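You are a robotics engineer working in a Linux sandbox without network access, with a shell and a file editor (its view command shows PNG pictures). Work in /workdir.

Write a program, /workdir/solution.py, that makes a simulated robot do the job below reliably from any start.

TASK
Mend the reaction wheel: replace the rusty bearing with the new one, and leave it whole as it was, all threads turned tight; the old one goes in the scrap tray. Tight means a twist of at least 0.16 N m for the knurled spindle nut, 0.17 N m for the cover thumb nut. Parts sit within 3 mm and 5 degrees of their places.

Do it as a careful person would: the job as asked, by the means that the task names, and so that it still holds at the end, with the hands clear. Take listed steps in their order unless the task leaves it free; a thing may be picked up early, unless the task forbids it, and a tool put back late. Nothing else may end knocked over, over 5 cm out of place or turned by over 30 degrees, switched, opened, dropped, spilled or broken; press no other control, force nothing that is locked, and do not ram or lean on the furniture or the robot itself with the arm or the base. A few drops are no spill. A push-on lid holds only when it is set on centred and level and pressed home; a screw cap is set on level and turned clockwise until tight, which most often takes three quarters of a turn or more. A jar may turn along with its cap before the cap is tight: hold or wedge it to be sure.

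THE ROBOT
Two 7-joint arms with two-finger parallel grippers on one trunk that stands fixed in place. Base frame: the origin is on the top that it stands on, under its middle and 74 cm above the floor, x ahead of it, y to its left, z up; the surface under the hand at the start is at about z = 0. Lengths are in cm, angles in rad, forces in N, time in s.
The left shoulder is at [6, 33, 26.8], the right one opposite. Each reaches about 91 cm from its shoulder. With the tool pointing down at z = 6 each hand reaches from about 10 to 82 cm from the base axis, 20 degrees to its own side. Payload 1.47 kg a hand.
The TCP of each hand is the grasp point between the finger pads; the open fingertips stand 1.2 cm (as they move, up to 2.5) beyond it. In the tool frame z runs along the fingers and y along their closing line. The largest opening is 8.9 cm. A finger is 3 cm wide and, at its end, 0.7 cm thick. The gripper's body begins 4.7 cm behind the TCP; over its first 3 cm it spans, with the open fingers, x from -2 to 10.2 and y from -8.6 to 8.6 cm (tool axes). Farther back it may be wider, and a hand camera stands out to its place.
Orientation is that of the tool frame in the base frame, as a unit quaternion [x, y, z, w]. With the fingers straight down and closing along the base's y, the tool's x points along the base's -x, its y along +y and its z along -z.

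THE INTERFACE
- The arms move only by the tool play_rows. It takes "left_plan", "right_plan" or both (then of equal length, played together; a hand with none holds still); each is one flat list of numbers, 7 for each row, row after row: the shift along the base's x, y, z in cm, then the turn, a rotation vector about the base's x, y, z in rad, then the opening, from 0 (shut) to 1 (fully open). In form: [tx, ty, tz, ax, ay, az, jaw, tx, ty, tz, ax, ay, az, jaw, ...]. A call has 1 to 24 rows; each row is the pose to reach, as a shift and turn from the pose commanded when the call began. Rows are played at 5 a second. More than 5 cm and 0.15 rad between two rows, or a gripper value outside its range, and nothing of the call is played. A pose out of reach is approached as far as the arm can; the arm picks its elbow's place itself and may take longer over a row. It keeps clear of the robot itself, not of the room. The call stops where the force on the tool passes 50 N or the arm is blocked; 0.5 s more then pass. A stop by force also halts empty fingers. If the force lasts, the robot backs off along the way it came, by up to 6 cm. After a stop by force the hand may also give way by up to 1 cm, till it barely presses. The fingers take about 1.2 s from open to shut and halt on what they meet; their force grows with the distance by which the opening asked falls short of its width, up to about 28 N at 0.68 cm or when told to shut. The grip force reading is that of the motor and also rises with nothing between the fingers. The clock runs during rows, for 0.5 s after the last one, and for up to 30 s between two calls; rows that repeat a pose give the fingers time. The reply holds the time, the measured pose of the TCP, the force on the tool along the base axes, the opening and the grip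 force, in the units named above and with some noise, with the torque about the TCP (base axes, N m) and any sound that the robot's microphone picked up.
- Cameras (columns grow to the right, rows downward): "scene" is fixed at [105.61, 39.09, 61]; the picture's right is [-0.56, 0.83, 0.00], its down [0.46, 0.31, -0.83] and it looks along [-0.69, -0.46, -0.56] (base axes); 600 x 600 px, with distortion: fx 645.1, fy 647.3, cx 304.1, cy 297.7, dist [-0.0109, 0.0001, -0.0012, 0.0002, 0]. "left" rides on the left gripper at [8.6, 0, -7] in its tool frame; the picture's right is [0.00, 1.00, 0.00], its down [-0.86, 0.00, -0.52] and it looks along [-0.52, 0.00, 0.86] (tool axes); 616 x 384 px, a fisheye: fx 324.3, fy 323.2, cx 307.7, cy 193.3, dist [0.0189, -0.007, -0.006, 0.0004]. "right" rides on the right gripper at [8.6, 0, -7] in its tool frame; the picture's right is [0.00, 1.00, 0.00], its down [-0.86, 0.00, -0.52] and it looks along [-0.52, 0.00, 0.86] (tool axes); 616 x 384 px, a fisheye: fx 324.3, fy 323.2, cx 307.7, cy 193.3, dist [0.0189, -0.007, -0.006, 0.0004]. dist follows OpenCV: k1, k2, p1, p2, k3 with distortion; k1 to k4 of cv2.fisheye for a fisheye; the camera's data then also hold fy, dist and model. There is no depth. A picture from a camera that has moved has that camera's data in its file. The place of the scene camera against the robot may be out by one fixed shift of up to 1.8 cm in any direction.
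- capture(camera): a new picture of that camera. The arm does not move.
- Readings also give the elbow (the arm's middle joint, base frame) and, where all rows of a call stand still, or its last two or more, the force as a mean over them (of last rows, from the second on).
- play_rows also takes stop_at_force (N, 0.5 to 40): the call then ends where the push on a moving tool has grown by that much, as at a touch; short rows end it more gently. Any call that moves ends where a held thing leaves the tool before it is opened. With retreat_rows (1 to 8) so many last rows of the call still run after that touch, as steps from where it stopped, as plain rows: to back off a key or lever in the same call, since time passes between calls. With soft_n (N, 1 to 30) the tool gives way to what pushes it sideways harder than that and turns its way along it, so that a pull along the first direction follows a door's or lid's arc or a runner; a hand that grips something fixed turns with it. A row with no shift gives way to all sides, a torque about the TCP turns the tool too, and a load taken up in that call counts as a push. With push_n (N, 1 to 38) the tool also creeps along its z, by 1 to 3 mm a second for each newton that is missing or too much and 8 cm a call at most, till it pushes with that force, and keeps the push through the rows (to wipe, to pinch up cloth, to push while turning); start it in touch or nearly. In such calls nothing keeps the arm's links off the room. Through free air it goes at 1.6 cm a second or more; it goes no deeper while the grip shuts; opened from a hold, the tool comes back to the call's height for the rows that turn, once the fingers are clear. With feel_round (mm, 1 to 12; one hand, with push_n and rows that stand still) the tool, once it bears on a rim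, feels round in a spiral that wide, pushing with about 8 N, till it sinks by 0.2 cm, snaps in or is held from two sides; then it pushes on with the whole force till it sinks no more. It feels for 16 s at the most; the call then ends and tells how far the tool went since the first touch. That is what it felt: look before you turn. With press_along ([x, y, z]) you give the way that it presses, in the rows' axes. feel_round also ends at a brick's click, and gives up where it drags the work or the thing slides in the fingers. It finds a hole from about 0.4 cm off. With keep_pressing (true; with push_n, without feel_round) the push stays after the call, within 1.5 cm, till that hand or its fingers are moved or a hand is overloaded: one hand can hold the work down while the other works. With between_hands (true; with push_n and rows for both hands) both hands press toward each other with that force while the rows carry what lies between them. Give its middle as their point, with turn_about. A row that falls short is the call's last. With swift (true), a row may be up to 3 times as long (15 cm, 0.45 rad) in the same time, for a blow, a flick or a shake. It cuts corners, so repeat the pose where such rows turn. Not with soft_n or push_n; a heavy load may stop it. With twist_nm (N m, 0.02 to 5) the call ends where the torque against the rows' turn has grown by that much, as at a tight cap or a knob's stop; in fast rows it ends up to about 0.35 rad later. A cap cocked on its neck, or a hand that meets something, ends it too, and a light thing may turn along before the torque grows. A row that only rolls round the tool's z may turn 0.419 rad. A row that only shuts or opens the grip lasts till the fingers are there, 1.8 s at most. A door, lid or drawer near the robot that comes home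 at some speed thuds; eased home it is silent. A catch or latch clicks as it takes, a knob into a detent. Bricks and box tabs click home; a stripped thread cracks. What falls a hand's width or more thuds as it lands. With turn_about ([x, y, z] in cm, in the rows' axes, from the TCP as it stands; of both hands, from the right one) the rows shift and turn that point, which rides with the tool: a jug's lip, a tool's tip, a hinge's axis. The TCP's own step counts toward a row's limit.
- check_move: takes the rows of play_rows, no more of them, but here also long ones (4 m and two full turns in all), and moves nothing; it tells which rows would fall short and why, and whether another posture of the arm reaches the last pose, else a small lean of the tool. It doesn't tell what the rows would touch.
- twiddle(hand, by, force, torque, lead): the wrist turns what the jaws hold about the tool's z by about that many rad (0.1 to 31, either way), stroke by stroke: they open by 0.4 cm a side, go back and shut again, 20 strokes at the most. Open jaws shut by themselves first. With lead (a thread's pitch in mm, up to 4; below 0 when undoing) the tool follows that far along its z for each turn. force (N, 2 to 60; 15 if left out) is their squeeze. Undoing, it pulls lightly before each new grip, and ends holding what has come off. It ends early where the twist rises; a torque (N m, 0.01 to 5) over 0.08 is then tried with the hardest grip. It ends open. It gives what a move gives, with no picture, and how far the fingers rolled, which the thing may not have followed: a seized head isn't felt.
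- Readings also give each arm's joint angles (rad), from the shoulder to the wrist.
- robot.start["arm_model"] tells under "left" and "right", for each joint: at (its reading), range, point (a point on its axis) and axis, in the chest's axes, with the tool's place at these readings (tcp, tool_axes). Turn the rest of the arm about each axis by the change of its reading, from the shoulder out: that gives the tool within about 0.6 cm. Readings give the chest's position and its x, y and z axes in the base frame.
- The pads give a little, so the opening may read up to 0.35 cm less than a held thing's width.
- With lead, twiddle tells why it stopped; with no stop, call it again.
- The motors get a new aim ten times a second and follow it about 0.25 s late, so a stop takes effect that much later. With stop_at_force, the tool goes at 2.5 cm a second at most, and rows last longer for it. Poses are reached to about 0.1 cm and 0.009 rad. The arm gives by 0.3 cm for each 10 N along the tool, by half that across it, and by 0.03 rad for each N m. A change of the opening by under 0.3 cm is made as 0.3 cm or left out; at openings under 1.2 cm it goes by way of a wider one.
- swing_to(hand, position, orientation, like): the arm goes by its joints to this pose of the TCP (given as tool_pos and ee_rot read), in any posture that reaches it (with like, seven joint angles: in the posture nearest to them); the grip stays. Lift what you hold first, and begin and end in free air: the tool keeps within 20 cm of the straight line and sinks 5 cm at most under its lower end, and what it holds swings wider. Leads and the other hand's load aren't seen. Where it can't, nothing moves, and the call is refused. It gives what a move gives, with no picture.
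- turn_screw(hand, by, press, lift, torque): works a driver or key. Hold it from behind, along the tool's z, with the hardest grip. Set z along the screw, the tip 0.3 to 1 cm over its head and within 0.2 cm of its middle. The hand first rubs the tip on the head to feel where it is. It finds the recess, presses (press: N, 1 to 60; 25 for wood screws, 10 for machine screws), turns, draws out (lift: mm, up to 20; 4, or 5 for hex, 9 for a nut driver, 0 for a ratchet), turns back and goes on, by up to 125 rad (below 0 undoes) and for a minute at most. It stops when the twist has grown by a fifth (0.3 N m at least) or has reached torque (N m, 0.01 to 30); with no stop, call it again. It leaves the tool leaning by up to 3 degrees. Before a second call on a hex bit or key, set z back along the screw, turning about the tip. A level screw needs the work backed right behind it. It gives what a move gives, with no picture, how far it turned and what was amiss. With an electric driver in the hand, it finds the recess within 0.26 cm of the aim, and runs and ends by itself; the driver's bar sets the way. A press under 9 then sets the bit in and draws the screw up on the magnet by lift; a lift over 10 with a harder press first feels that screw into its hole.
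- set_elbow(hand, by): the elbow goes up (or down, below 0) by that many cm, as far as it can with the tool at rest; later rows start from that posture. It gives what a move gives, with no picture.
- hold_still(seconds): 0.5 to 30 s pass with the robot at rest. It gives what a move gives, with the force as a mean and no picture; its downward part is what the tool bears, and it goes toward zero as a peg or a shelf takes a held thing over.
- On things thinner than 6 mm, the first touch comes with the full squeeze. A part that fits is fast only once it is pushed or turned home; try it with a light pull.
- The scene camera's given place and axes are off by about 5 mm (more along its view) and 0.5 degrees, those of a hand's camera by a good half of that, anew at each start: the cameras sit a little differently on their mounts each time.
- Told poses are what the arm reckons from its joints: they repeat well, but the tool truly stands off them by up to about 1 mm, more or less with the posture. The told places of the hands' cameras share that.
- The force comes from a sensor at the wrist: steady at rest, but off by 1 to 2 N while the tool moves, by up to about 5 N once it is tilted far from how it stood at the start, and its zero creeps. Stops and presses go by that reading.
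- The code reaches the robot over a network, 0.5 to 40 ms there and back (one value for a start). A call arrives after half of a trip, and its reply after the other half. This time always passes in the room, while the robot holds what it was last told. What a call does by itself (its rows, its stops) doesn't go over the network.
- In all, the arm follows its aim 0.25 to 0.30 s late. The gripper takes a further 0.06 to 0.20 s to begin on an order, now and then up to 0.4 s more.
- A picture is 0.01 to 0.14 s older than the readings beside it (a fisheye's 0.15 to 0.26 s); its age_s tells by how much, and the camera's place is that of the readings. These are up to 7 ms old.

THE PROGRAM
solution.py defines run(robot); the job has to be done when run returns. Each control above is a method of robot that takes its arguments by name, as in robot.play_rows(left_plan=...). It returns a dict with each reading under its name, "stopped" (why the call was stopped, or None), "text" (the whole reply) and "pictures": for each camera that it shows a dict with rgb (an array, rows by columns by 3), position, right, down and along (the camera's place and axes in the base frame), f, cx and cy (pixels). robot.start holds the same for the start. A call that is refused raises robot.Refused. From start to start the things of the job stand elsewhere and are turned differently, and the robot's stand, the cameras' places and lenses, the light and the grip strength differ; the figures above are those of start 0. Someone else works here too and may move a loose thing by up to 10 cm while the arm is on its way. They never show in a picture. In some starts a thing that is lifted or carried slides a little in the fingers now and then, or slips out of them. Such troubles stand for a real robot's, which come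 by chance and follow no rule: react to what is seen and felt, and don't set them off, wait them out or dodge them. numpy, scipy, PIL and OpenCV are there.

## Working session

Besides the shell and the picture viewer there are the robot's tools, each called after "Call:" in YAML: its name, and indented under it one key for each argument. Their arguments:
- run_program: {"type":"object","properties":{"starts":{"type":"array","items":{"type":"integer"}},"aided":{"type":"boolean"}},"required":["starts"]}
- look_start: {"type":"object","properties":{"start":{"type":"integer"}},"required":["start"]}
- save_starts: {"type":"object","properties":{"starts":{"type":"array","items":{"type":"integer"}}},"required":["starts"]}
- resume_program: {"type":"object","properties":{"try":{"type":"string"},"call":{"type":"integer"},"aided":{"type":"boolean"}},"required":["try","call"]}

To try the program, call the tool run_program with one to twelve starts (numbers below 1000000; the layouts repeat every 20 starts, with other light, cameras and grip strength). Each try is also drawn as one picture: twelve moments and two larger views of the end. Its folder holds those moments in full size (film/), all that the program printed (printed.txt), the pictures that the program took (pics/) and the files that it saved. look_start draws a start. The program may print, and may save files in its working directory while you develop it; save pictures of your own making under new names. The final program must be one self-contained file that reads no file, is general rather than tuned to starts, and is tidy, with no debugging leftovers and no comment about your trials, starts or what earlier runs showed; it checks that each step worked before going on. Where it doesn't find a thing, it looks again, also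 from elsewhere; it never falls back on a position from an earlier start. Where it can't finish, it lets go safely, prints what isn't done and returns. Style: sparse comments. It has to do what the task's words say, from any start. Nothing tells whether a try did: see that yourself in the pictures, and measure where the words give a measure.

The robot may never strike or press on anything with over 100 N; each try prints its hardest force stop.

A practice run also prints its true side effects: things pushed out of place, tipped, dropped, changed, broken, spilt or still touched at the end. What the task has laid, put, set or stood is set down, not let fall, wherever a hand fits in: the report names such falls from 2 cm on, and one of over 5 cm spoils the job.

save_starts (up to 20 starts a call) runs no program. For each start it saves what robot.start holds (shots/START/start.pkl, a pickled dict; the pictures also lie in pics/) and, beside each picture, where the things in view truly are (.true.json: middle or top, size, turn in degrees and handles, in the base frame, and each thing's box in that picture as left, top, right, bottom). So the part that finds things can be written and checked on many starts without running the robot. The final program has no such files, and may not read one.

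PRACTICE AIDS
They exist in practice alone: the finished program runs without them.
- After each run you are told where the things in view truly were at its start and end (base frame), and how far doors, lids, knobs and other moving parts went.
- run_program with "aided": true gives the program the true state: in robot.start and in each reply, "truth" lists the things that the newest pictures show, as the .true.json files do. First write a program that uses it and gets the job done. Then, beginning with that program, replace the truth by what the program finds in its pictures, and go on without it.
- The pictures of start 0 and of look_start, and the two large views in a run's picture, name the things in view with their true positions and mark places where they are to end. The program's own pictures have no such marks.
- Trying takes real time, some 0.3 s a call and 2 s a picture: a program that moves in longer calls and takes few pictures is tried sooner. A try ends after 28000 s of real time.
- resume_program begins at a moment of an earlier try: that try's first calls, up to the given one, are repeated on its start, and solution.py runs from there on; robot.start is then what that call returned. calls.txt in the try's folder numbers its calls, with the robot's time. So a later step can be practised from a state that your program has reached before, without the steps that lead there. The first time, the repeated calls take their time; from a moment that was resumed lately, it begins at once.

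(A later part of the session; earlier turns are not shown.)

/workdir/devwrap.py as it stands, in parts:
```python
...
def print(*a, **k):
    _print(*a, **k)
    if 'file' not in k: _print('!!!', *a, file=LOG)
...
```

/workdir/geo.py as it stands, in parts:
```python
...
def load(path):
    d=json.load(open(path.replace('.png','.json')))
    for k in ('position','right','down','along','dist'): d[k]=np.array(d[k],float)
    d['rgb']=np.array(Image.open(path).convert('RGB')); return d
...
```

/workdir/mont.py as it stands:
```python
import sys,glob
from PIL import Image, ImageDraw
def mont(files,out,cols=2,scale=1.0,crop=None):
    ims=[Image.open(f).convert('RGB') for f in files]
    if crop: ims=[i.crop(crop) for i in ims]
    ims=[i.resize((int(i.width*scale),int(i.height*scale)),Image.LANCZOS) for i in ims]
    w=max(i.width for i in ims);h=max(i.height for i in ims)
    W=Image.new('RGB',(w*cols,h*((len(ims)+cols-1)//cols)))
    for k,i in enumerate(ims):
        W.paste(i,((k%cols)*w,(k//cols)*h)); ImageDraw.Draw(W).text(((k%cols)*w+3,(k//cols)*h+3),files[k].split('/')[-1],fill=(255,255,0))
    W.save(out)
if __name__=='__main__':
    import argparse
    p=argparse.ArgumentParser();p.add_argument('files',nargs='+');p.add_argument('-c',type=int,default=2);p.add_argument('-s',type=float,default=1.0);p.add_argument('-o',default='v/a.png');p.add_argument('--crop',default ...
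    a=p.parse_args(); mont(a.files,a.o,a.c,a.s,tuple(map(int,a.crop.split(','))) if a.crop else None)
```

View /workdir/v/miss.png

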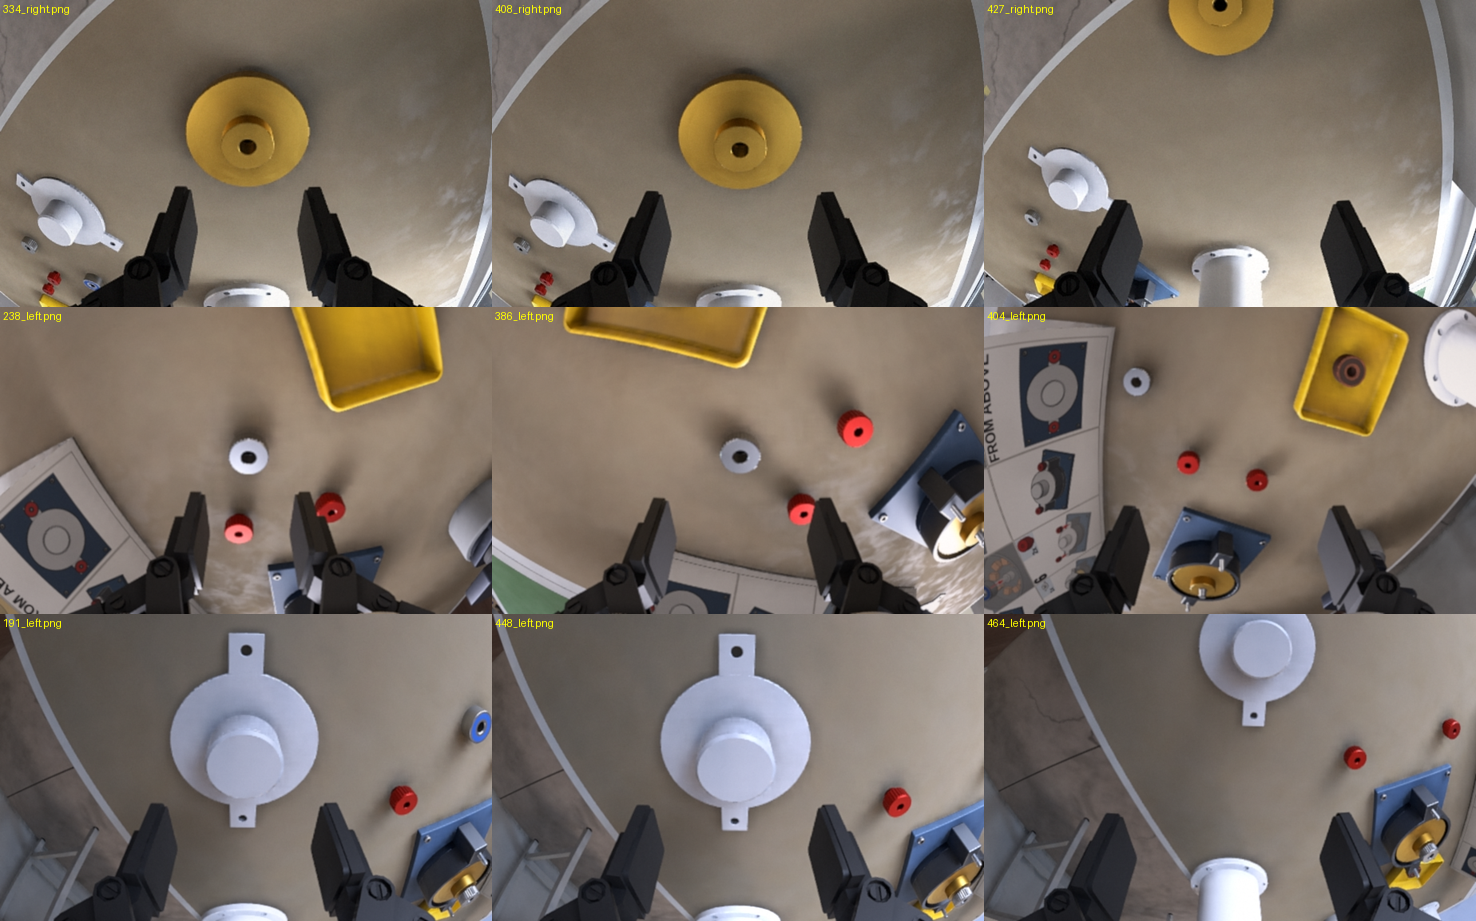

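Call:
run_program:
  starts: [539,540,541,542,543,544,545,546,548,549]

```text
start 539: the program ran to its end; ended at 1005 s after 552 calls; force stops 0; side effects: none; picture: runs/074_start539/film.png
truly, at the start (base frame, cm): new bearing middle [44.3, 29.7, 0.7], turned 6.0 degrees; domed wheel cover middle [33.1, 17.1, 6.9], turned -135.0 degrees; cover thumb nut middle [37.9, 21.9, 6.6], turned -135.0 degrees; cover thumb nut middle [28.3, 12.3, 6.6], turned -135.0 degrees; scrap top [14.6, 2.4, 0.4], turned -144.0 degrees; leaflet middle [53.0, 1.0, 13.3], turned -144.0 degrees; scrap tray middle [14.6, 2.4, 1.3], turned -144.0 degrees
truly, at the end (base frame, cm): domed wheel cover middle [33.2, 17.1, 6.9], turned -135.0 degrees; cover thumb nut middle [37.9, 21.9, 6.6], turned -29.0 degrees; cover thumb nut middle [28.3, 12.3, 6.6], turned -49.0 degrees; rusty bearing middle [14.5, 2.4, 1.1], turned -145.0 degrees; scrap top [14.6, 2.4, 0.4], turned -144.0 degrees
the cover slipped out of the fingers
The wheel is mended and the rusty bearing lies in the tray.

start 540: the program ran to its end; ended at 959 s after 510 calls; force stops 0; side effects: none; picture: runs/074_start540/film.png
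truly, at the start (base frame, cm): new bearing middle [66.8, 2.5, 0.7], turned -43.0 degrees; domed wheel cover middle [55.5, 3.7, 6.9], turned -180.0 degrees; cover thumb nut middle [62.3, 3.7, 6.6], turned -180.0 degrees; cover thumb nut middle [48.7, 3.7, 6.6], turned -180.0 degrees; scrap top [29.2, -13.7, 0.4], turned -144.0 degrees; scrap tray middle [29.2, -13.7, 1.3], turned -144.0 degrees; leaflet middle [65.1, -21.0, 13.3], turned -167.0 degrees
truly, at the end (base frame, cm): domed wheel cover middle [55.5, 3.7, 6.9], turned 180.0 degrees; cover thumb nut middle [62.3, 3.7, 6.6], turned -78.0 degrees; cover thumb nut middle [48.7, 3.7, 6.6], turned -74.0 degrees; rusty bearing middle [29.0, -13.5, 1.1], turned 147.0 degrees; scrap top [29.2, -13.7, 0.4], turned -144.0 degrees; wiring chart middle [55.5, -53.6, 13.3], turned 0.0 degrees
The wheel is mended and the rusty bearing lies in the tray.

start 541: the program ran to its end; ended at 1893 s after 1253 calls; force stops 0; side effects: none; picture: runs/074_start541/film.png
truly, at the start (base frame, cm): new bearing middle [54.2, 34.7, 0.7], turned 31.0 degrees; domed wheel cover middle [29.6, 20.6, 6.9], turned -135.0 degrees; cover thumb nut middle [34.4, 25.5, 6.6], turned -135.0 degrees; cover thumb nut middle [24.7, 15.8, 6.6], turned -135.0 degrees; scrap top [14.6, -3.8, 0.4], turned -162.0 degrees; leaflet middle [52.5, 10.0, 13.3], turned -127.0 degrees; scrap tray middle [14.6, -3.8, 1.3], turned -162.0 degrees
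truly, at the end (base frame, cm): domed wheel cover middle [29.6, 20.6, 6.9], turned -135.0 degrees; cover thumb nut middle [34.4, 25.5, 6.6], turned -19.0 degrees; cover thumb nut middle [24.7, 15.8, 6.6], turned 5.0 degrees; rusty bearing middle [14.7, -3.8, 1.1], turned 177.0 degrees; scrap top [14.6, -3.8, 0.4], turned -162.0 degrees
the new bearing does not stay where it is seen
the new bearing does not stay where it is seen
the new bearing does not stay where it is seen
the new bearing does not stay where it is seen
the new bearing does not stay where it is seen
the fingers missed the flywheel
The wheel is mended and the rusty bearing lies in the tray.

start 542: the program ran to its end; ended at 981 s after 520 calls; force stops 0; side effects: none; picture: runs/074_start542/film.png
truly, at the start (base frame, cm): new bearing middle [25.8, 5.3, 0.7], turned 6.0 degrees; domed wheel cover middle [44.5, -3.7, 6.9], turned 0.0 degrees; cover thumb nut middle [37.7, -3.7, 6.6], turned 0.0 degrees; cover thumb nut middle [51.3, -3.7, 6.6], turned 0.0 degrees; scrap top [76.0, -8.7, 0.4], turned 1.0 degrees; leaflet middle [56.4, 26.5, 13.3], turned -4.0 degrees; wiring chart middle [44.5, 53.6, 13.3], turned 180.0 degrees
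truly, at the end (base frame, cm): new bearing middle [44.5, -3.7, 3.7], turned -15.0 degrees; domed wheel cover middle [44.5, -3.8, 6.9], turned 0.0 degrees; cover thumb nut middle [37.7, -3.7, 6.6], turned 117.0 degrees; cover thumb nut middle [51.3, -3.7, 6.6], turned 118.0 degrees; rusty bearing middle [76.1, -8.8, 1.1], turned -39.0 degrees; scrap top [76.0, -8.7, 0.4], turned 1.0 degrees; wiring chart middle [44.5, 53.6, 13.3], turned 180.0 degrees
The wheel is mended and the rusty bearing lies in the tray.

start 543: the program ran to its end; ended at 1084 s after 551 calls; force stops 0; side effects: none; picture: runs/074_start543/film.png
truly, at the start (base frame, cm): new bearing middle [21.1, 26.2, 0.7], turned -132.0 degrees; domed wheel cover middle [21.3, 10.5, 6.9], turned -90.0 degrees; cover thumb nut middle [21.3, 17.3, 6.6], turned -90.0 degrees; cover thumb nut middle [21.3, 3.7, 6.6], turned -90.0 degrees; scrap top [18.8, -22.1, 0.4], turned -84.0 degrees; leaflet middle [51.4, 1.7, 13.3], turned -92.0 degrees
truly, at the end (base frame, cm): new bearing middle [21.3, 10.5, 3.7], turned -126.0 degrees; brass flywheel middle [21.3, 10.5, 4.7], turned -91.0 degrees; domed wheel cover middle [21.3, 10.5, 6.9], turned -90.0 degrees; knurled spindle nut middle [21.3, 10.5, 7.0], turned 45.0 degrees; cover thumb nut middle [21.3, 17.3, 6.6], turned -16.0 degrees; cover thumb nut middle [21.3, 3.7, 6.6], turned 7.0 degrees; rusty bearing middle [18.6, -22.1, 1.1], turned -157.0 degrees; scrap top [18.8, -22.1, 0.4], turned -84.0 degrees
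The wheel is mended and the rusty bearing lies in the tray.

start 544: the program ran to its end; ended at 1106 s after 581 calls; force stops 0; side effects: none; picture: runs/074_start544/film.png
truly, at the start (base frame, cm): new bearing middle [35.6, 26.0, 0.7], turned -25.0 degrees; domed wheel cover middle [29.6, 13.6, 6.9], turned -135.0 degrees; cover thumb nut middle [34.4, 18.4, 6.6], turned -135.0 degrees; cover thumb nut middle [24.7, 8.8, 6.6], turned -135.0 degrees; scrap top [17.0, -7.5, 0.4], turned -158.0 degrees; leaflet middle [51.5, 1.9, 13.3], turned -137.0 degrees; scrap tray middle [17.0, -7.5, 1.3], turned -158.0 degrees; wiring chart middle [70.1, -27.0, 13.3], turned 45.0 degrees
truly, at the end (base frame, cm): domed wheel cover middle [29.6, 13.7, 6.9], turned -135.0 degrees; cover thumb nut middle [34.4, 18.4, 6.6], turned -34.0 degrees; cover thumb nut middle [24.7, 8.8, 6.6], turned -49.0 degrees; rusty bearing middle [17.0, -7.5, 1.1], turned -171.0 degrees; scrap top [17.0, -7.5, 0.4], turned -158.0 degrees
the flywheel slipped out of the fingers
the cover slipped out of the fingers
The wheel is mended and the rusty bearing lies in the tray.

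start 545: the program ran to its end; ended at 980 s after 518 calls; force stops 0; side effects: none; picture: runs/074_start545/film.png
truly, at the start (base frame, cm): new bearing middle [36.8, 18.9, 0.7], turned -25.0 degrees; domed wheel cover middle [26.3, 15.5, 6.9], turned -90.0 degrees; cover thumb nut middle [26.3, 22.3, 6.6], turned -90.0 degrees; cover thumb nut middle [26.3, 8.7, 6.6], turned -90.0 degrees; scrap top [23.4, -18.5, 0.4], turned -62.0 degrees; leaflet middle [54.5, 20.7, 13.3], turned -94.0 degrees
truly, at the end (base frame, cm): domed wheel cover middle [26.4, 15.4, 6.9], turned -90.0 degrees; cover thumb nut middle [26.3, 22.3, 6.6], turned -26.0 degrees; cover thumb nut middle [26.3, 8.7, 6.6], turned 13.0 degrees; rusty bearing middle [23.5, -18.5, 1.1], turned 154.0 degrees; scrap top [23.4, -18.5, 0.4], turned -62.0 degrees
The wheel is mended and the rusty bearing lies in the tray.

start 546: the program ran to its end; ended at 1156 s after 668 calls; force stops 0; side effects: none; picture: runs/074_start546/film.png
truly, at the start (base frame, cm): new bearing middle [47.2, 33.7, 0.7], turned 105.0 degrees; domed wheel cover middle [33.1, 17.1, 6.9], turned -135.0 degrees; cover thumb nut middle [37.9, 21.9, 6.6], turned -135.0 degrees; cover thumb nut middle [28.3, 12.3, 6.6], turned -135.0 degrees; scrap top [20.6, -3.9, 0.4], turned -75.0 degrees; leaflet middle [45.9, -7.7, 13.3], turned -133.0 degrees; wiring chart middle [73.6, -23.4, 13.3], turned 45.0 degrees; scrap tray middle [20.6, -3.9, 1.3], turned -75.0 degrees
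truly, at the end (base frame, cm): domed wheel cover middle [33.1, 17.0, 6.9], turned -135.0 degrees; cover thumb nut middle [37.9, 21.9, 6.6], turned -47.0 degrees; cover thumb nut middle [28.3, 12.3, 6.6], turned -35.0 degrees; rusty bearing middle [20.4, -4.2, 1.1], turned -88.0 degrees; scrap top [20.6, -3.9, 0.4], turned -75.0 degrees
the spindle nut slipped out of the fingers
the cover slipped out of the fingers
The wheel is mended and the rusty bearing lies in the tray.

start 548: the program ran to its end; ended at 955 s after 509 calls; force stops 0; side effects: none; picture: runs/074_start548/film.png
truly, at the start (base frame, cm): new bearing middle [72.3, 11.2, 0.7], turned -71.0 degrees; domed wheel cover middle [55.5, 3.7, 6.9], turned -180.0 degrees; cover thumb nut middle [62.3, 3.7, 6.6], turned -180.0 degrees; cover thumb nut middle [48.7, 3.7, 6.6], turned -180.0 degrees; scrap top [33.2, 4.7, 0.4], turned 161.0 degrees; leaflet middle [65.6, -19.1, 13.3], turned -164.0 degrees; scrap tray middle [33.2, 4.7, 1.3], turned 161.0 degrees; wiring chart middle [55.5, -53.6, 13.3], turned 0.0 degrees
truly, at the end (base frame, cm): domed wheel cover middle [55.5, 3.8, 6.9], turned 180.0 degrees; cover thumb nut middle [62.3, 3.7, 6.6], turned -89.0 degrees; cover thumb nut middle [48.7, 3.7, 6.6], turned -83.0 degrees; rusty bearing middle [33.1, 4.9, 1.1], turned 113.0 degrees; scrap top [33.2, 4.7, 0.4], turned 161.0 degrees; wiring chart middle [55.5, -53.6, 13.3], turned 0.0 degrees
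The wheel is mended and the rusty bearing lies in the tray.

start 549: the program ran to its end; ended at 1007 s after 539 calls; force stops 0; side effects: none; picture: runs/074_start549/film.png
truly, at the start (base frame, cm): new bearing middle [70.9, -1.9, 0.7], turned -11.0 degrees; domed wheel cover middle [55.5, 3.7, 6.9], turned -180.0 degrees; cover thumb nut middle [62.3, 3.7, 6.6], turned -180.0 degrees; cover thumb nut middle [48.7, 3.7, 6.6], turned -180.0 degrees; scrap top [29.5, -1.0, 0.4], turned -160.0 degrees; leaflet middle [60.1, -19.8, 13.3], turned 177.0 degrees; scrap tray middle [29.5, -1.0, 1.3], turned -160.0 degrees
truly, at the end (base frame, cm): domed wheel cover middle [55.5, 3.6, 6.9], turned 180.0 degrees; cover thumb nut middle [62.3, 3.7, 6.6], turned -79.0 degrees; cover thumb nut middle [48.7, 3.7, 6.6], turned -88.0 degrees; rusty bearing middle [29.5, -0.9, 1.1], turned 138.0 degrees; scrap top [29.5, -1.1, 0.4], turned -160.0 degrees; wiring chart middle [55.5, -53.6, 13.3], turned 0.0 degrees
The wheel is mended and the rusty bearing lies in the tray.
```

```bash
cd /workdir; python3 - <<E
import re,json,glob
L=[l.split() for l in open('runs/074_start541/calls.txt')]
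caps=[(int(l[0]),float(l[1])) for l in L if l[3]=='capture']
pics=sorted((p for p in glob.glob('runs/074_start541/pics/*.json') if not p.split('/')[-1].startswith('000')), key=lambda p:int(p.split('/')[-1].split('_')[0]))
out=[]
for (n,t),p in zip(caps,pics):
    d=json.load(open(p)); out.append('%s:%d:%ds(%.1f,%.1f,%d)'%(p.split('/')[-1][:5],n,t,*d['position']))
print(' '.join(out[16:70])); print('...'); print(' '.join(out[-45:]))
E
grep -n "def find_standing" -B2 -A45 src/d_parts.py; grep -n "class NewBearing" -A30 src/d_parts.py; grep -n "class Bearing" -A30 src/d_parts.py
```

```text
108_l:88:143s(49.6,31.8,13) 116_l:95:152s(49.6,31.8,17) 158_l:130:243s(43.0,39.6,13) 166_l:137:252s(43.0,39.6,16) 183_l:152:273s(33.3,-23.7,13) 190_l:159:283s(33.3,-23.7,17) 228_l:192:371s(50.5,43.6,13) 235_l:199:380s(50.4,43.6,16) 250_l:213:398s(32.3,58.0,14) 258_l:220:407s(32.3,58.0,18) 274_l:235:425s(18.7,-11.4,20) 284_l:245:437s(16.6,-12.3,17) 291_l:252:448s(49.8,41.8,16) 297_l:257:452s(51.4,42.6,25) 301_l:261:455s(63.0,34.8,25) 305_l:265:459s(51.9,26.3,25) 309_l:269:466s(53.5,26.1,16) 313_l:273:470s(62.9,35.1,16) 318_l:277:473s(52.8,43.2,16) 324_l:283:482s(49.5,42.0,16) 329_l:288:486s(51.1,42.7,25) 333_l:292:490s(62.8,34.9,25) 337_l:296:493s(51.7,26.4,25) 342_l:300:500s(53.5,26.1,16) 346_l:304:504s(62.9,35.0,16) 350_l:308:508s(52.9,43.2,16) 356_l:314:517s(49.5,41.9,16) 361_l:319:521s(51.1,42.6,25) 365_l:323:524s(62.8,35.0,25) 370_l:327:528s(51.7,26.4,25) 374_l:331:535s(53.5,26.0,16) 378_l:335:539s(62.8,35.0,16) 382_l:339:542s(52.8,43.2,16) 388_l:345:551s(49.6,41.9,16) 394_l:350:556s(51.1,42.6,25) 398_l:354:559s(62.8,34.9,25) 402_l:358:562s(51.7,26.4,25) 406_l:362:569s(53.5,26.1,16) 410_l:366:573s(62.9,35.1,16) 414_l:370:577s(52.9,43.1,16) 423_l:378:589s(49.5,42.0,16) 428_l:383:594s(51.0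,42.7,25) 432_l:387:597s(62.8,34.9,25) 436_l:391:600s(51.6,26.4,25) 440_l:395:607s(53.5,26.2,16) 444_l:399:611s(62.9,35.0,16) 448_l:403:615s(52.8,43.2,16) 455_l:409:624s(49.6,41.9,16) 460_l:414:629s(51.1,42.7,25) 464_l:418:632s(62.8,35.0,25) 468_l:422:635s(51.8,26.4,25) 472_l:426:642s(53.5,26.1,16) 476_l:430:646s(62.8,35.0,16) 480_l:434:649s(52.8,43.2,16)
...
896_l:839:1113s(62.8,35.0,16) 900_l:843:1117s(52.8,43.2,16) 906_l:849:1128s(49.6,41.9,16) 911_l:854:1132s(51.1,42.7,25) 915_l:858:1135s(62.8,35.0,25) 919_l:862:1139s(51.7,26.4,25) 923_l:866:1146s(53.4,26.1,16) 927_l:870:1150s(62.9,35.0,16) 931_l:874:1153s(52.9,43.2,16) 940_l:882:1167s(49.5,42.0,16) 945_l:887:1172s(51.0,42.7,25) 949_l:891:1175s(62.8,35.0,25) 953_l:895:1178s(51.6,26.4,25) 957_l:899:1186s(53.4,26.1,16) 961_l:903:1190s(62.9,35.0,16) 965_l:907:1193s(52.9,43.2,16) 971_l:913:1204s(49.6,42.0,16) 984_l:926:1221s(37.1,16.5,18) 992_l:933:1232s(37.1,16.6,19) 998_l:939:1239s(32.2,57.9,18) 1012_:953:1262s(29.7,44.2,25) 1016_:957:1265s(32.4,57.9,25) 1020_:961:1269s(18.5,56.0,25) 1025_:966:1277s(16.1,53.1,20) 1029_:970:1280s(29.1,53.0,20) 1033_:974:1283s(27.4,40.2,20) 1046_:987:1292s(27.3,51.3,16) 1057_:997:1303s(33.5,59.2,13) 1064_:1004:1312s(33.5,59.1,16) 1070_:1010:1316s(32.3,58.0,18) 1080_:1020:1328s(37.1,16.6,20) 1087_:1027:1340s(37.2,16.6,21) 1094_:1034:1347s(50.5,43.5,16) 1112_:1051:1368s(22.1,25.0,19) 1152_:1090:1514s(37.3,24.3,23) 1160_:1097:1522s(33.3,-23.9,17) 1170_:1107:1538s(35.7,26.6,18) 1178_:1115:1549s(35.7,26.6,22) 1184_:1121:1554s(43.0,39.5,16) 1199_:1136:1572s(26.7,29.2,19) 1243_:1178:1723s(42.0,29.3,22) 1249_:1184:1728s(49.5,31.7,17) 1265_:1200:1749s(18.3,21.5,19) 1300_:1234:1859s(33.2,14.4,22) 1317_:1250:1887s(42.0,29.4,22)
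209-
210-
211:def find_standing(shots, part, near, span, bases, allowed, lift):
212-    """The fit of a part standing at one of the given heights within `span` of a point, or None."""
213-    patch = Patch(near, span + part.radius, 0.1 if span < 9 and not part.large else 0.14)
214-    options = []
215-    for base in bases:
216-        score = sum(ring_score(shot, part, patch, base) for shot in shots) / len(shots)
217-        radius, z = part.colour_ring
218-        tint = patch.ring_mean(patch.agreed(shots, base + z, part.colour), radius - 0.15, radius + 0.15)
219-        score = score * np.minimum(tint / 0.5, 1) * (patch.away(near) <= span)
220-        options += [(value, at(xy, base)) for xy, value in patch.peaks(score, 1.0, 4, 0.08)]
221-    options = [place for _, place in sorted(options, key=lambda o: -o[0]) if allowed(place + part.height / 2 * UP)]
222-    fits = [Fit(shots, part.shape, place, np.eye(3), [0.3, 0.3, lift, 0, 0, 0],
223-                (4, 3, 2, 1.5) if part.large else (2.5, 2, 1.5)) for place in options[:4]]
224-    fits = [f for f in fits if f.support > 0.4 and f.count > 25 and colour_share(shots, part, f.place, f.axes) > 0.35]
225-    return with_ears(shots, part, max(fits, key=lambda f: f.support, default=None))
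226-
227-
228-def blobs(shots, part, near, span):
229-    """Points in space round which all shots show a patch of the part's size and colour."""
230-    size = min(part.radius, 5.0)
231-    patch = Patch(near, span + 2 * size, max(0.2 * size, span / 80))
232-    found = []
233-    for z in np.arange(0.8, 9.1, max(0.7, 0.3 * size)):
234-        total, views = 0.0, 0
235-        for shot in shots:
236-            tone, seen = tones(shot, patch.points(z))
237-            core, halo = patch.ring_mean(tone, 0, 0.75 * size), patch.ring_mean(tone, 1.35 * size, 1.8 * size)
238-            unrest = np.sqrt(np.abs(patch.ring_mean(tone ** 2, 1.35 * size, 1.8 * size) - halo ** 2).sum(-1))
239-            contrast = np.sqrt(np.abs(patch.ring_mean(tone ** 2, 0, 0.75 * size) - 2 * core * halo + halo ** 2).sum(-1))
240-            score = patch.ring_mean(part.skin(tone), 0, 0.75 * size) * contrast / (contrast + unrest + 0.15)
241-            total, views = total + seen * np.log(score + 0.05), views + seen
242-        score = np.exp((total - 0.7) / (views + 0.3)) * (patch.away(near) <= span) * (views > 1)
243-        found += [(value, at(xy, z)) for xy, value in patch.peaks(score, size, 8, 0.15)]
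244-    kept = []
245-    for _, point in sorted(found, key=lambda f: -f[0]):
246-        if all(norm(point - other) > 0.9 * size for other in kept):
247-            kept.append(point)
248-    return kept
249-
250-
251-def outline_score(shots, part, centres, ups, margin):
252-    """For many poses at once: how sharply the pictures change across the part's outline, if that is above the table."""
253-    radii, heights = np.array([(radius, z - part.height / 2) for _, _, radius, z in part.body.circles]).T
254-    angles = np.arange(20) * PI / 10
255-    total, count = 0.0, 4.0
256-    for shot in shots:
159:class NewBearing(Bearing):
160-    name = "new bearing"
161-    colour = staticmethod(blueness)
162-
163-    def skin(self, tone):
164-        return np.maximum(blueness(tone), SpindleNut.colour(tone))
165-
166-
167-class OldBearing(Bearing):
168-    name = "rusty bearing"
169-    colour_ring = (1.5, 1.3)
170-
171-    @staticmethod
172-    def colour(tone):
173-        return np.clip((tone[..., 0] - tone[..., 1]) / 0.15, 0, 1) * (1 - redness(tone) * 0.6)
174-
175-
176-def colour_share(shots, part, place, axes):
177-    views = [tones(shot, place + part.face() @ axes.T) for shot in shots]
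178-    return sum((part.colour(tone) * seen).sum() for tone, seen in views) / (sum(seen.sum() for _, seen in views) + 1)
179-
180-
181-def ring_score(shot, part, patch, base):
182-    """How well the edges round each point of the patch match the part's circles."""
183-    circles = [(radius, z) for x, y, radius, z in part.shape.circles if x == y == 0]
184-    total = 0.0
185-    for z in {z for _, z in circles}:
186-        tone, seen = tones(shot, patch.points(base + z))
187-        down, right = np.gradient(cv2.GaussianBlur(tone, (0, 0), 0.7), patch.step, axis=(0, 1))
188-        xx, yy, xy = (right * right).sum(-1), (down * down).sum(-1), (right * down).sum(-1)
189-        scale = seen / (xx + yy + 0.3)
151:class Bearing(Part):
152-    radius, height, width, grip, waist = 1.6, 1.4, 3.19, 2.6, 0.7
153-    seat_z, entry_z, reversible = 3.0, 7.3, True
154-    shape = round_shape([(1.55, 0, 1.4)], [(1.6, 1.4), (1.37, 1.4), (0.84, 1.4), (0.57, 1.4)])
155-    body = whole_shape([(1.6, 0, 1.4)], [(radius, z) for radius in (1.37, 0.84, 0.57) for z in (0, 1.4)])
156-    colour_ring = (1.08, 1.4)
157-
158-
159-class NewBearing(Bearing):
160-    name = "new bearing"
161-    colour = staticmethod(blueness)
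162-
163-    def skin(self, tone):
164-        return np.maximum(blueness(tone), SpindleNut.colour(tone))
165-
166-
167-class OldBearing(Bearing):
168-    name = "rusty bearing"
169-    colour_ring = (1.5, 1.3)
170-
171-    @staticmethod
172-    def colour(tone):
173-        return np.clip((tone[..., 0] - tone[..., 1]) / 0.15, 0, 1) * (1 - redness(tone) * 0.6)
174-
175-
176-def colour_share(shots, part, place, axes):
177-    views = [tones(shot, place + part.face() @ axes.T) for shot in shots]
178-    return sum((part.colour(tone) * seen).sum() for tone, seen in views) / (sum(seen.sum() for _, seen in views) + 1)
179-
180-
181-def ring_score(shot, part, patch, base):
```

```bash
cd /workdir && cat src/b_sight.py
```

```text
def finger_reach(width):
    """How far the fingertips stand beyond the TCP at this opening."""
    return 2.5 - 0.0165 * width ** 2


def sample(image, uv):
    """Bilinear look-up of an image at an array of pixel positions."""
    flat = uv.reshape(-1, 2).astype(np.float32)
    grid = np.resize(flat, (len(flat) // 1024 + 1, 1024, 2))
    out = cv2.remap(image, grid, None, cv2.INTER_LINEAR, borderMode=cv2.BORDER_REPLICATE)
    return out.reshape((-1,) + image.shape[2:])[:len(flat)].reshape(uv.shape[:-1] + image.shape[2:])


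class Shot:
    """A hand camera picture. `mount` is that camera's shared pose correction (shift, turn)."""

    def __init__(self, picture, tool_place, tool_axes, width, mount):
        self.rgb = np.asarray(picture["rgb"])
        self.told_eye = np.array(picture["position"], float)
        self.axes = np.array([picture["right"], picture["down"], picture["along"]], float)
        self.focus = np.array([picture["f"], picture["fy"]])
        self.middle = np.array([picture["cx"], picture["cy"]])
        self.dist = np.array(picture["dist"], float)
        self.tool_place, self.tool_axes, self.width, self.mount = tool_place, tool_axes, width, mount
        self.screen = None
        self.tone = cv2.GaussianBlur(np.log(self.rgb.astype(np.float32) + 15), (0, 0), 0.8)

    @property
    def eye(self):
        return self.told_eye + self.mount[:3] @ self.axes

    def project(self, points, mount=None):
        mount = self.mount if mount is None else mount
        q = ((points - self.told_eye) @ self.axes.T - mount[:3]) @ turn(mount[3:])
        off_axis = np.hypot(q[..., 0], q[..., 1]) + 1e-9
        angle = np.minimum(np.arctan2(off_axis, q[..., 2]), 1.4)
        bent = angle * np.polyval([*self.dist[::-1], 1.0], angle * angle)
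        return self.middle + self.focus * q[..., :2] * (bent / off_axis)[..., None]

    def shows(self, points, uv):
        """Which points are inside the picture and not behind the fingers or the leaflet."""
        rows, cols = self.rgb.shape[:2]
        seen = (uv[..., 0] > 3) & (uv[..., 0] < cols - 4) & (uv[..., 1] > 3) & (uv[..., 1] < rows - 4)
        low = seen & (uv[..., 1] > 0.5 * rows)
        eye = (self.eye - self.tool_place) @ self.tool_axes
        way = (points[low] - self.eye) @ self.tool_axes
        mirror = np.where(way[:, 1:2] < 0, [1, -1, 1], [1, 1, 1])
        eye, way = eye * mirror, way * mirror
        way[np.abs(way) < 1e-9] = 1e-9
        half, tip = self.width / 2, finger_reach(self.width)
        hidden = np.zeros(len(way), bool)
        for box in (((-1.6, half - 0.12, tip - 5.0), (1.6, half + 0.9, tip + 0.2)),
                    ((-1.7, half + 0.3, tip - 6.0), (1.7, half + 1.5, tip - 1.0)),
                    ((-2.0, half + 0.3, -8.0), (2.0, half + 2.2, tip - 4.0)),
                    ((-2.0, 1.2, -8.0), (2.0, 6.6, tip - 5.6))):
            ends = (np.array(box)[:, None] - eye) / way
            hidden |= ends.min(0).max(1) < np.minimum(ends.max(0).min(1), 1.0)
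        seen[low] = ~hidden
        return seen & ~self.screen.hides(self.eye, points) if self.screen else seen

    def nearest_edges(self, uv, normals, reach):
        """Offset along each normal to the likeliest edge, and how clear that edge is (0 to 1)."""
        steps = np.arange(-reach - 1.5, reach + 1.6, 0.5)
        line = uv[:, None] + normals[:, None] * steps[:, None]
        side = normals[:, None, ::-1] * [1, -1]
        left, mid, right = (sample(self.tone, line + side * k) for k in (-1.2, 0, 1.2))
        profile = (left + mid + right) / 3
        across = np.linalg.norm(profile[:, 4:] - profile[:, :-4], axis=2) / 2
        along = np.linalg.norm(left - right, axis=2)[:, 2:-2] / 2.4
        steps = steps[3:-3]
        before, here, after = across[:, :-2], across[:, 1:-1], across[:, 2:]
        clear = here ** 2 / (here ** 2 + 4 * along[:, 1:-1] ** 2 + 0.025 ** 2)
        merit = clear * here ** 0.4 * np.exp(-0.7 * (steps / reach) ** 2)
        merit[(here < before) | (here < after)] = 0
        pick = np.arange(len(uv)), merit.argmax(1)
        bend = np.minimum(before[pick] - 2 * here[pick] + after[pick], -1e-6)
        offset = steps[pick[1]] + np.clip(0.25 * (before[pick] - after[pick]) / bend, -0.25, 0.25)
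        return offset, np.where(merit[pick] > 0, clear[pick], 0.0)


class Shape:
    """The edges of a thing in its own frame.

    solids: upright cylinders (x, y, radius, bottom, top); circles: (x, y, radius, z); lines: end pairs;
    flanks: whether the sides of the solids count as edges.
    """

    def __init__(self, solids=(), circles=(), lines=(), spacing=0.3, flanks=False):
        self.solids, self.circles, self.lines = list(solids), list(circles), list(lines)
        self.spacing, self.flanks = spacing, flanks

    def line(self, a, b):
        a, b = np.array(a, float), np.array(b, float)
        count = max(2, round(norm(b - a) / self.spacing))
        share = (np.arange(count)[:, None] + 0.5) / count
        return a + (b - a) * share, np.tile((b - a) / norm(b - a), (count, 1))

    def circle(self, x, y, radius, z):
        angle = np.linspace(0, 2 * PI, int(np.clip(2 * PI * radius / self.spacing, 20, 72)), endpoint=False)
        cos, sin, nil = np.cos(angle), np.sin(angle), np.zeros_like(angle)
        return np.c_[x + radius * cos, y + radius * sin, nil + z], np.c_[-sin, cos, nil]

    def edges(self, eye):
        """Edge points and their directions, as far as the thing itself does not hide them."""
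        pieces = [self.circle(*c) for c in self.circles] + [self.line(*ends) for ends in self.lines]
        for x, y, radius, bottom, top in self.solids * self.flanks:
            away = gap(eye, (x, y))
            for side in EITHER * (away > 3 * radius and top - bottom > 0.5):
                foot = (x, y, 0) + radius * ray(bearing_of(eye[:2] - (x, y)) + side * math.acos(radius / away))
                pieces.append(self.line(at(foot, bottom), at(foot, top)))
        points, ways = (np.concatenate(column) for column in zip(*pieces))
        sight = eye - points
        sight[np.abs(sight) < 1e-9] = 1e-9
        free = np.ones(len(points), bool)
        for x, y, radius, bottom, top in self.solids:
            span = np.sort((np.array([bottom + 0.04, top - 0.04]) - points[:, 2:]) / sight[:, 2:], axis=1)
            start, end = np.maximum(span[:, 0], 0), span[:, 1]
            off, flat = points[:, :2] - (x, y), sight[:, :2]
            closest = np.clip(-(off * flat).sum(1) / (flat * flat).sum(1), start, end)
            free &= (end <= start) | (np.linalg.norm(off + flat * closest[:, None], axis=1) > radius - 0.02)
        return points[free], ways[free]


class Fit:
    """A shape's pose, fitted to the edges in some shots.

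    leeway: how far the shift (3) and the turn (3) may stray from the guess; with 12 values the
    camera mount is fitted as well. `support` is the share of the visible edges that were found.
    """

    def __init__(self, shots, shape, place, axes, leeway, reaches=(5, 3, 2, 1.5)):
        self.guess = np.array(place, float), np.array(axes, float), shots[0].mount.copy()
        weight = 1 / np.maximum(leeway, 1e-4) ** 2
        state = np.zeros(len(weight))
        self.support, self.count = 0.0, 0
        for reach in reaches:
            pieces = [self.measure(shot, shape, state, reach) for shot in shots]
            slope, offset, clear = (np.concatenate(column) for column in zip(*pieces))
            if len(offset) < 12:
                break
            step = np.zeros_like(state)
            for scale in np.maximum(np.array([0.6, 0.4, 0.25, 0.2, 0.2]) * reach, 0.45):
                trust = clear / (1 + ((offset - slope @ step) / scale) ** 2) ** 2 * 0.5
                step = np.linalg.solve(slope.T @ (slope * trust[:, None]) + np.diag(weight),
                                       slope.T @ (trust * offset) - weight * state)
            state += step
            self.support = float(np.mean(clear * (np.abs(offset - slope @ step) < 0.9)))
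            self.count = len(offset)
        self.place, self.axes, self.mount = self.pose(state)
        self.yaw = bearing_of(self.axes[:, 0])
        self.tilt = math.acos(np.clip(self.axes[2, 2], -1, 1))

    def pose(self, state):
        place, axes, mount = self.guess
        return place + state[:3], turn(state[3:6]) @ axes, mount + state[6:] if len(state) > 6 else None

    def measure(self, shot, shape, state, reach):
        place, axes, mount = self.pose(state)
        local, ways = shape.edges((shot.eye - place) @ axes)
        points = place + local @ axes.T
        uv = shot.project(points, mount)
        seen = shot.shows(points, uv)
        local, ways, points, uv = local[seen], ways[seen], points[seen], uv[seen]
        if not len(uv):
            return np.zeros((0, len(state))), np.zeros(0), np.zeros(0)
        normals = (shot.project(points + 0.01 * ways @ axes.T, mount) - uv)[:, ::-1] * [1, -1]
        normals /= np.linalg.norm(normals, axis=1, keepdims=True) + 1e-12
        slope = []
        for nudge in np.eye(len(state)) * 1e-4:
            place, axes, mount = self.pose(state + nudge)
            slope.append(((shot.project(place + local @ axes.T, mount) - uv) * normals).sum(1) / 1e-4)
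        return (np.array(slope).T, *shot.nearest_edges(uv, normals, reach))
```

```bash
cd /workdir && python3 mont.py runs/074_start541/pics/{291,324,971}_left.png runs/073_start530/pics/{299,332}_left.png runs/074_start541/pics/313_left.png -c 3 -s 1.6 --crop 160,70,460,300 -o v/miss.png; cat dev.py | head -60; sed -n 1,60p src/d_parts.py; grep -n "def tones" -A14 src/*.py; grep -n "def blueness" -A6 src/*.py; sed -n 181,209p src/d_parts.py
```

```text
import os, sys, time
import numpy as np
from scipy.spatial.transform import Rotation as Rot
np.set_printoptions(precision=2,suppress=True)
DOWN = Rot.from_quat([0,1,0,0])
def ori(yaw): return Rot.from_rotvec([0,0,yaw])*DOWN
STD={'time_s','chest position','chest axes','truth','pictures','text','stopped'}
class H:
    quiet=False
    def __init__(s, robot, hand, jaw=None):
        s.r=robot; s.h=hand; s.last=robot.start; s.sync(robot.start)
        s.jaw=robot.start[hand+'_grip_width']/8.88 if jaw is None else jaw
        s.jaw=min(1,s.jaw)
    def sync(s,o):
        s.p=np.array(o[s.h+'_tool_pos']); s.R=Rot.from_quat(o[s.h+'_ee_rot'])
    def yaw(s,o=None):
        R=s.R if o is None else Rot.from_quat(o[s.h+'_ee_rot'])
        return (R*DOWN.inv()).as_rotvec()
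    def rep(s,tag,o,t):
        h=s.h; s.last=o
        extra={k:v for k,v in o.items() if k not in STD and not k.startswith(('left_','right_')) and 'joints allow' not in k}
        if s.quiet and not o['stopped']: return
        print(tag,o['time_s'],*o[h+'_tool_pos'],'yaw %.2f'%s.yaw(o)[2],'F',*o[h+'_wrist_force'],'Tz',o[h+'_wrist_torque'][2],'w',o[h+'_grip_width'],'j7 %.2f'%o[h+'_joint angles'][6],'el',*np.round(o[h+'_elbow']).astype(int),(o['stopped'] or '')[:70],{k[:30]:str(v)[:200] for k,v in extra.items() if not k.startswith('stop')} or '')
    def rows(s,rows,**kw):
        t=time.time()
        o=s.r.play_rows(**{s.h+'_plan':[float(x) for r in rows for x in r]},**kw)
        r=rows[-1]; s.p=s.p+np.array(r[:3]); s.R=Rot.from_rotvec(r[3:6])*s.R; s.jaw=r[6]
        if o['stopped'] or 'push_n' in kw or 'soft_n' in kw: s.sync(o)
        if 'out of reach' in o['text']: s.rep('rows',o,t); raise RuntimeError('reach')
        s.rep('rows',o,t); return o
    def go(s,p=None,R=None,jaw=None,step=4.0,hold=0,astep=0.14,**kw):
        p=s.p if p is None else np.array(p,float); R=s.R if R is None else R
        jaw=s.jaw if jaw is None else jaw
        d=p-s.p; w=(R*s.R.inv()).as_rotvec()
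        n=max(1,int(np.ceil(max(np.linalg.norm(d)/step,np.linalg.norm(w)/astep))))
        rows=[list(d*(i+1)/n)+list(w*(i+1)/n)+[jaw] for i in range(n)]
        rows+= [rows[-1]]*hold
        return s.rows(rows,**kw)
    def up(s,dz,**kw): return s.go(s.p+[0,0,dz],**kw)
    def roll(s,a,dz=0,astep=0.41,**kw):
        n=int(np.ceil(abs(a)/astep))
        return s.rows([[0,0,dz*(i+1)/n,0,0,a*(i+1)/n,s.jaw] for i in range(n)],**kw)
    def grip(s,w): return s.go(jaw=w/8.88)
    def twiddle(s,**kw):
        t=time.time(); o=s.r.twiddle(hand=s.h,**kw); s.sync(o); s.rep('twiddle',o,t); return o
    def look(s,names=(),cam=None):
        o=s.r.capture(camera=cam or s.h)
        for t in o.get('truth',[]):
            if names=='all' or any(n in t['name'] for n in names): print('    ',t['name'],t.get('centre',t.get('top')),t['size'],t['yaw'],t.get('tilt'),{k:v for k,v in t.items() if k not in('name','centre','top','size','yaw','tilt','foot_top_z')} or '')
        return o

def unscrew(L,stroke,w,name,n=14):
    for k in range(n):
        L.quiet=True
        L.grip(0)
        L.roll(stroke,dz=0.1*stroke/6.283)
        L.quiet=False
        o=L.up(0.2,hold=2)
        L.quiet=True
        if k%2: L.look([name])
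def outline(corners, z):
    return [((*a, z), (*b, z)) for a, b in zip(corners, corners[1:] + corners[:1])]


def round_shape(solids, circles):
    return Shape([(0, 0, *s) for s in solids], [(0, 0, *c) for c in circles], spacing=0.2)


def whole_shape(solids, circles):
    """A turned part as seen from any side."""
    rims = [(radius, z) for radius, *ends in solids for z in ends]
    return Shape([(0, 0, *s) for s in solids], [(0, 0, *c) for c in rims + circles], spacing=0.2, flanks=True)


EAR = [(5.5, 1.12), (7.95, 1.12), (7.95, -1.12), (5.5, -1.12)]
WHEEL = Shape(
    solids=[(0, 0, 5.38, 0, 5.55), (0, 0, 2.25, 5.5, 8.5)]
    + [(s * STUD_SPAN, 0, 1.15, 6.3, 7.55) for s in EITHER]
    + [(s * x, 0, 1.35, 0, 5.55) for s in EITHER for x in (5.8, 6.9)],
    circles=[(0, 0, 5.43, 5.55), (0, 0, 2.3, 8.55)]
    + [(s * STUD_SPAN, 0, r, 7.6) for s in EITHER for r in (1.16, 0.315)]
    + [(s * 8.21, t * 5.7, 0.21, 1.05) for s in EITHER for t in EITHER],
    lines=outline([(8.97, 6.52), (-8.97, 6.52), (-8.97, -6.52), (8.97, -6.52)], 0.97))


class Part:
    """A loose part. Heights count from its underside; `place` is the middle of that underside.

    width, grip: the opening and the TCP's height that hold it; waist: the middle of its widest stretch;
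    seat_z, start_z, entry_z: its height when fitted, on the start of its thread and on the tip of its pin;
    underside: edges that show only from below; under_width: the opening that holds a large part from there.
    """

    pitch = under_width = 0.0
    underside = None
    keyed = reversible = False

    def __init__(self):
        self.place, self.axes, self.seat = None, np.eye(3), None
        self.seated, self.unseen = False, 0

    @property
    def centre(self):
        return self.place + self.axes[:, 2] * self.height / 2

    @property
    def tilt(self):
        return math.acos(np.clip(self.axes[2, 2], -1, 1))

    @property
    def depth(self):
        """How far the part reaches below its centre."""
        return max(radius * math.sin(self.tilt) + (self.height / 2 - z) * math.cos(self.tilt)
                   for _, _, radius, z in self.body.circles)

    @property
    def large(self):
        return self.radius > 2

    @property
src/c_survey.py:17:def tones(shot, points):
src/c_survey.py-18-    uv = shot.project(points)
src/c_survey.py-19-    return sample(shot.tone, uv), shot.shows(points, uv)
src/c_survey.py-20-
src/c_survey.py-21-
src/c_survey.py-22-class Patch:
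src/c_survey.py-23-    """A square grid of level points, for looking at shots from straight above."""
src/c_survey.py-24-
src/c_survey.py-25-    def __init__(self, centre, half, step):
src/c_survey.py-26-        line = np.arange(-half, half + step / 2, step)
src/c_survey.py-27-        self.xy = np.stack(np.meshgrid(centre[0] + line, centre[1] + line), -1)
src/c_survey.py-28-        self.step = step
src/c_survey.py-29-
src/c_survey.py-30-    def points(self, z):
src/c_survey.py-31-        return np.dstack([self.xy, np.full(self.xy.shape[:2], z)])
src/c_survey.py:5:def blueness(tone):
src/c_survey.py-6-    return np.clip((tone[..., 2] - tone[..., 0] - 0.15) / 0.35, 0, 1)
src/c_survey.py-7-
src/c_survey.py-8-
src/c_survey.py-9-def yellowness(tone):
src/c_survey.py-10-    return np.clip((tone[..., :2].min(-1) - tone[..., 2] - 0.5) / 0.35, 0, 1)
src/c_survey.py-11-
def ring_score(shot, part, patch, base):
    """How well the edges round each point of the patch match the part's circles."""
    circles = [(radius, z) for x, y, radius, z in part.shape.circles if x == y == 0]
    total = 0.0
    for z in {z for _, z in circles}:
        tone, seen = tones(shot, patch.points(base + z))
        down, right = np.gradient(cv2.GaussianBlur(tone, (0, 0), 0.7), patch.step, axis=(0, 1))
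        xx, yy, xy = (right * right).sum(-1), (down * down).sum(-1), (right * down).sum(-1)
        scale = seen / (xx + yy + 0.3)
        radii = [r for r, height in circles if height == z]
        x, y = patch.stencil(max(radii) + 2 * patch.step)
        far = np.hypot(x, y) + 1e-9
        rings = [np.maximum(1 - np.abs(far - r) / patch.step, 0) for r in radii]
        ring = sum(r / r.sum() for r in rings) / far ** 2
        for image, kernel in ((xx - yy, x * x - y * y), (2 * xy, 2 * x * y)):
            total = total + cv2.filter2D((image * scale).astype(np.float32), -1, (ring * kernel).astype(np.float32))
    return total / len(circles)


def with_ears(shots, part, fit, span=PI / 2):
    """The fit, turned to match the ears if the part has any; None where they do not show."""
    if fit is None or not part.keyed:
        return fit
    place = fit.place - 0.37 * fit.axes[:, 2] * (fit.tilt > PI / 2)
    ears = max((Fit(shots, part.ears, place, fit.axes @ about_z(twist), [0.06, 0.06, 0.03, 0, 0, 0.04], (4, 3, 2, 1.5))
                for twist in np.arange(-span, span, 0.05)), key=lambda f: f.support * min(f.count / 30, 1))
    fit.axes, fit.yaw = ears.axes, ears.yaw
    return fit if ears.support > 0.35 else None
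```

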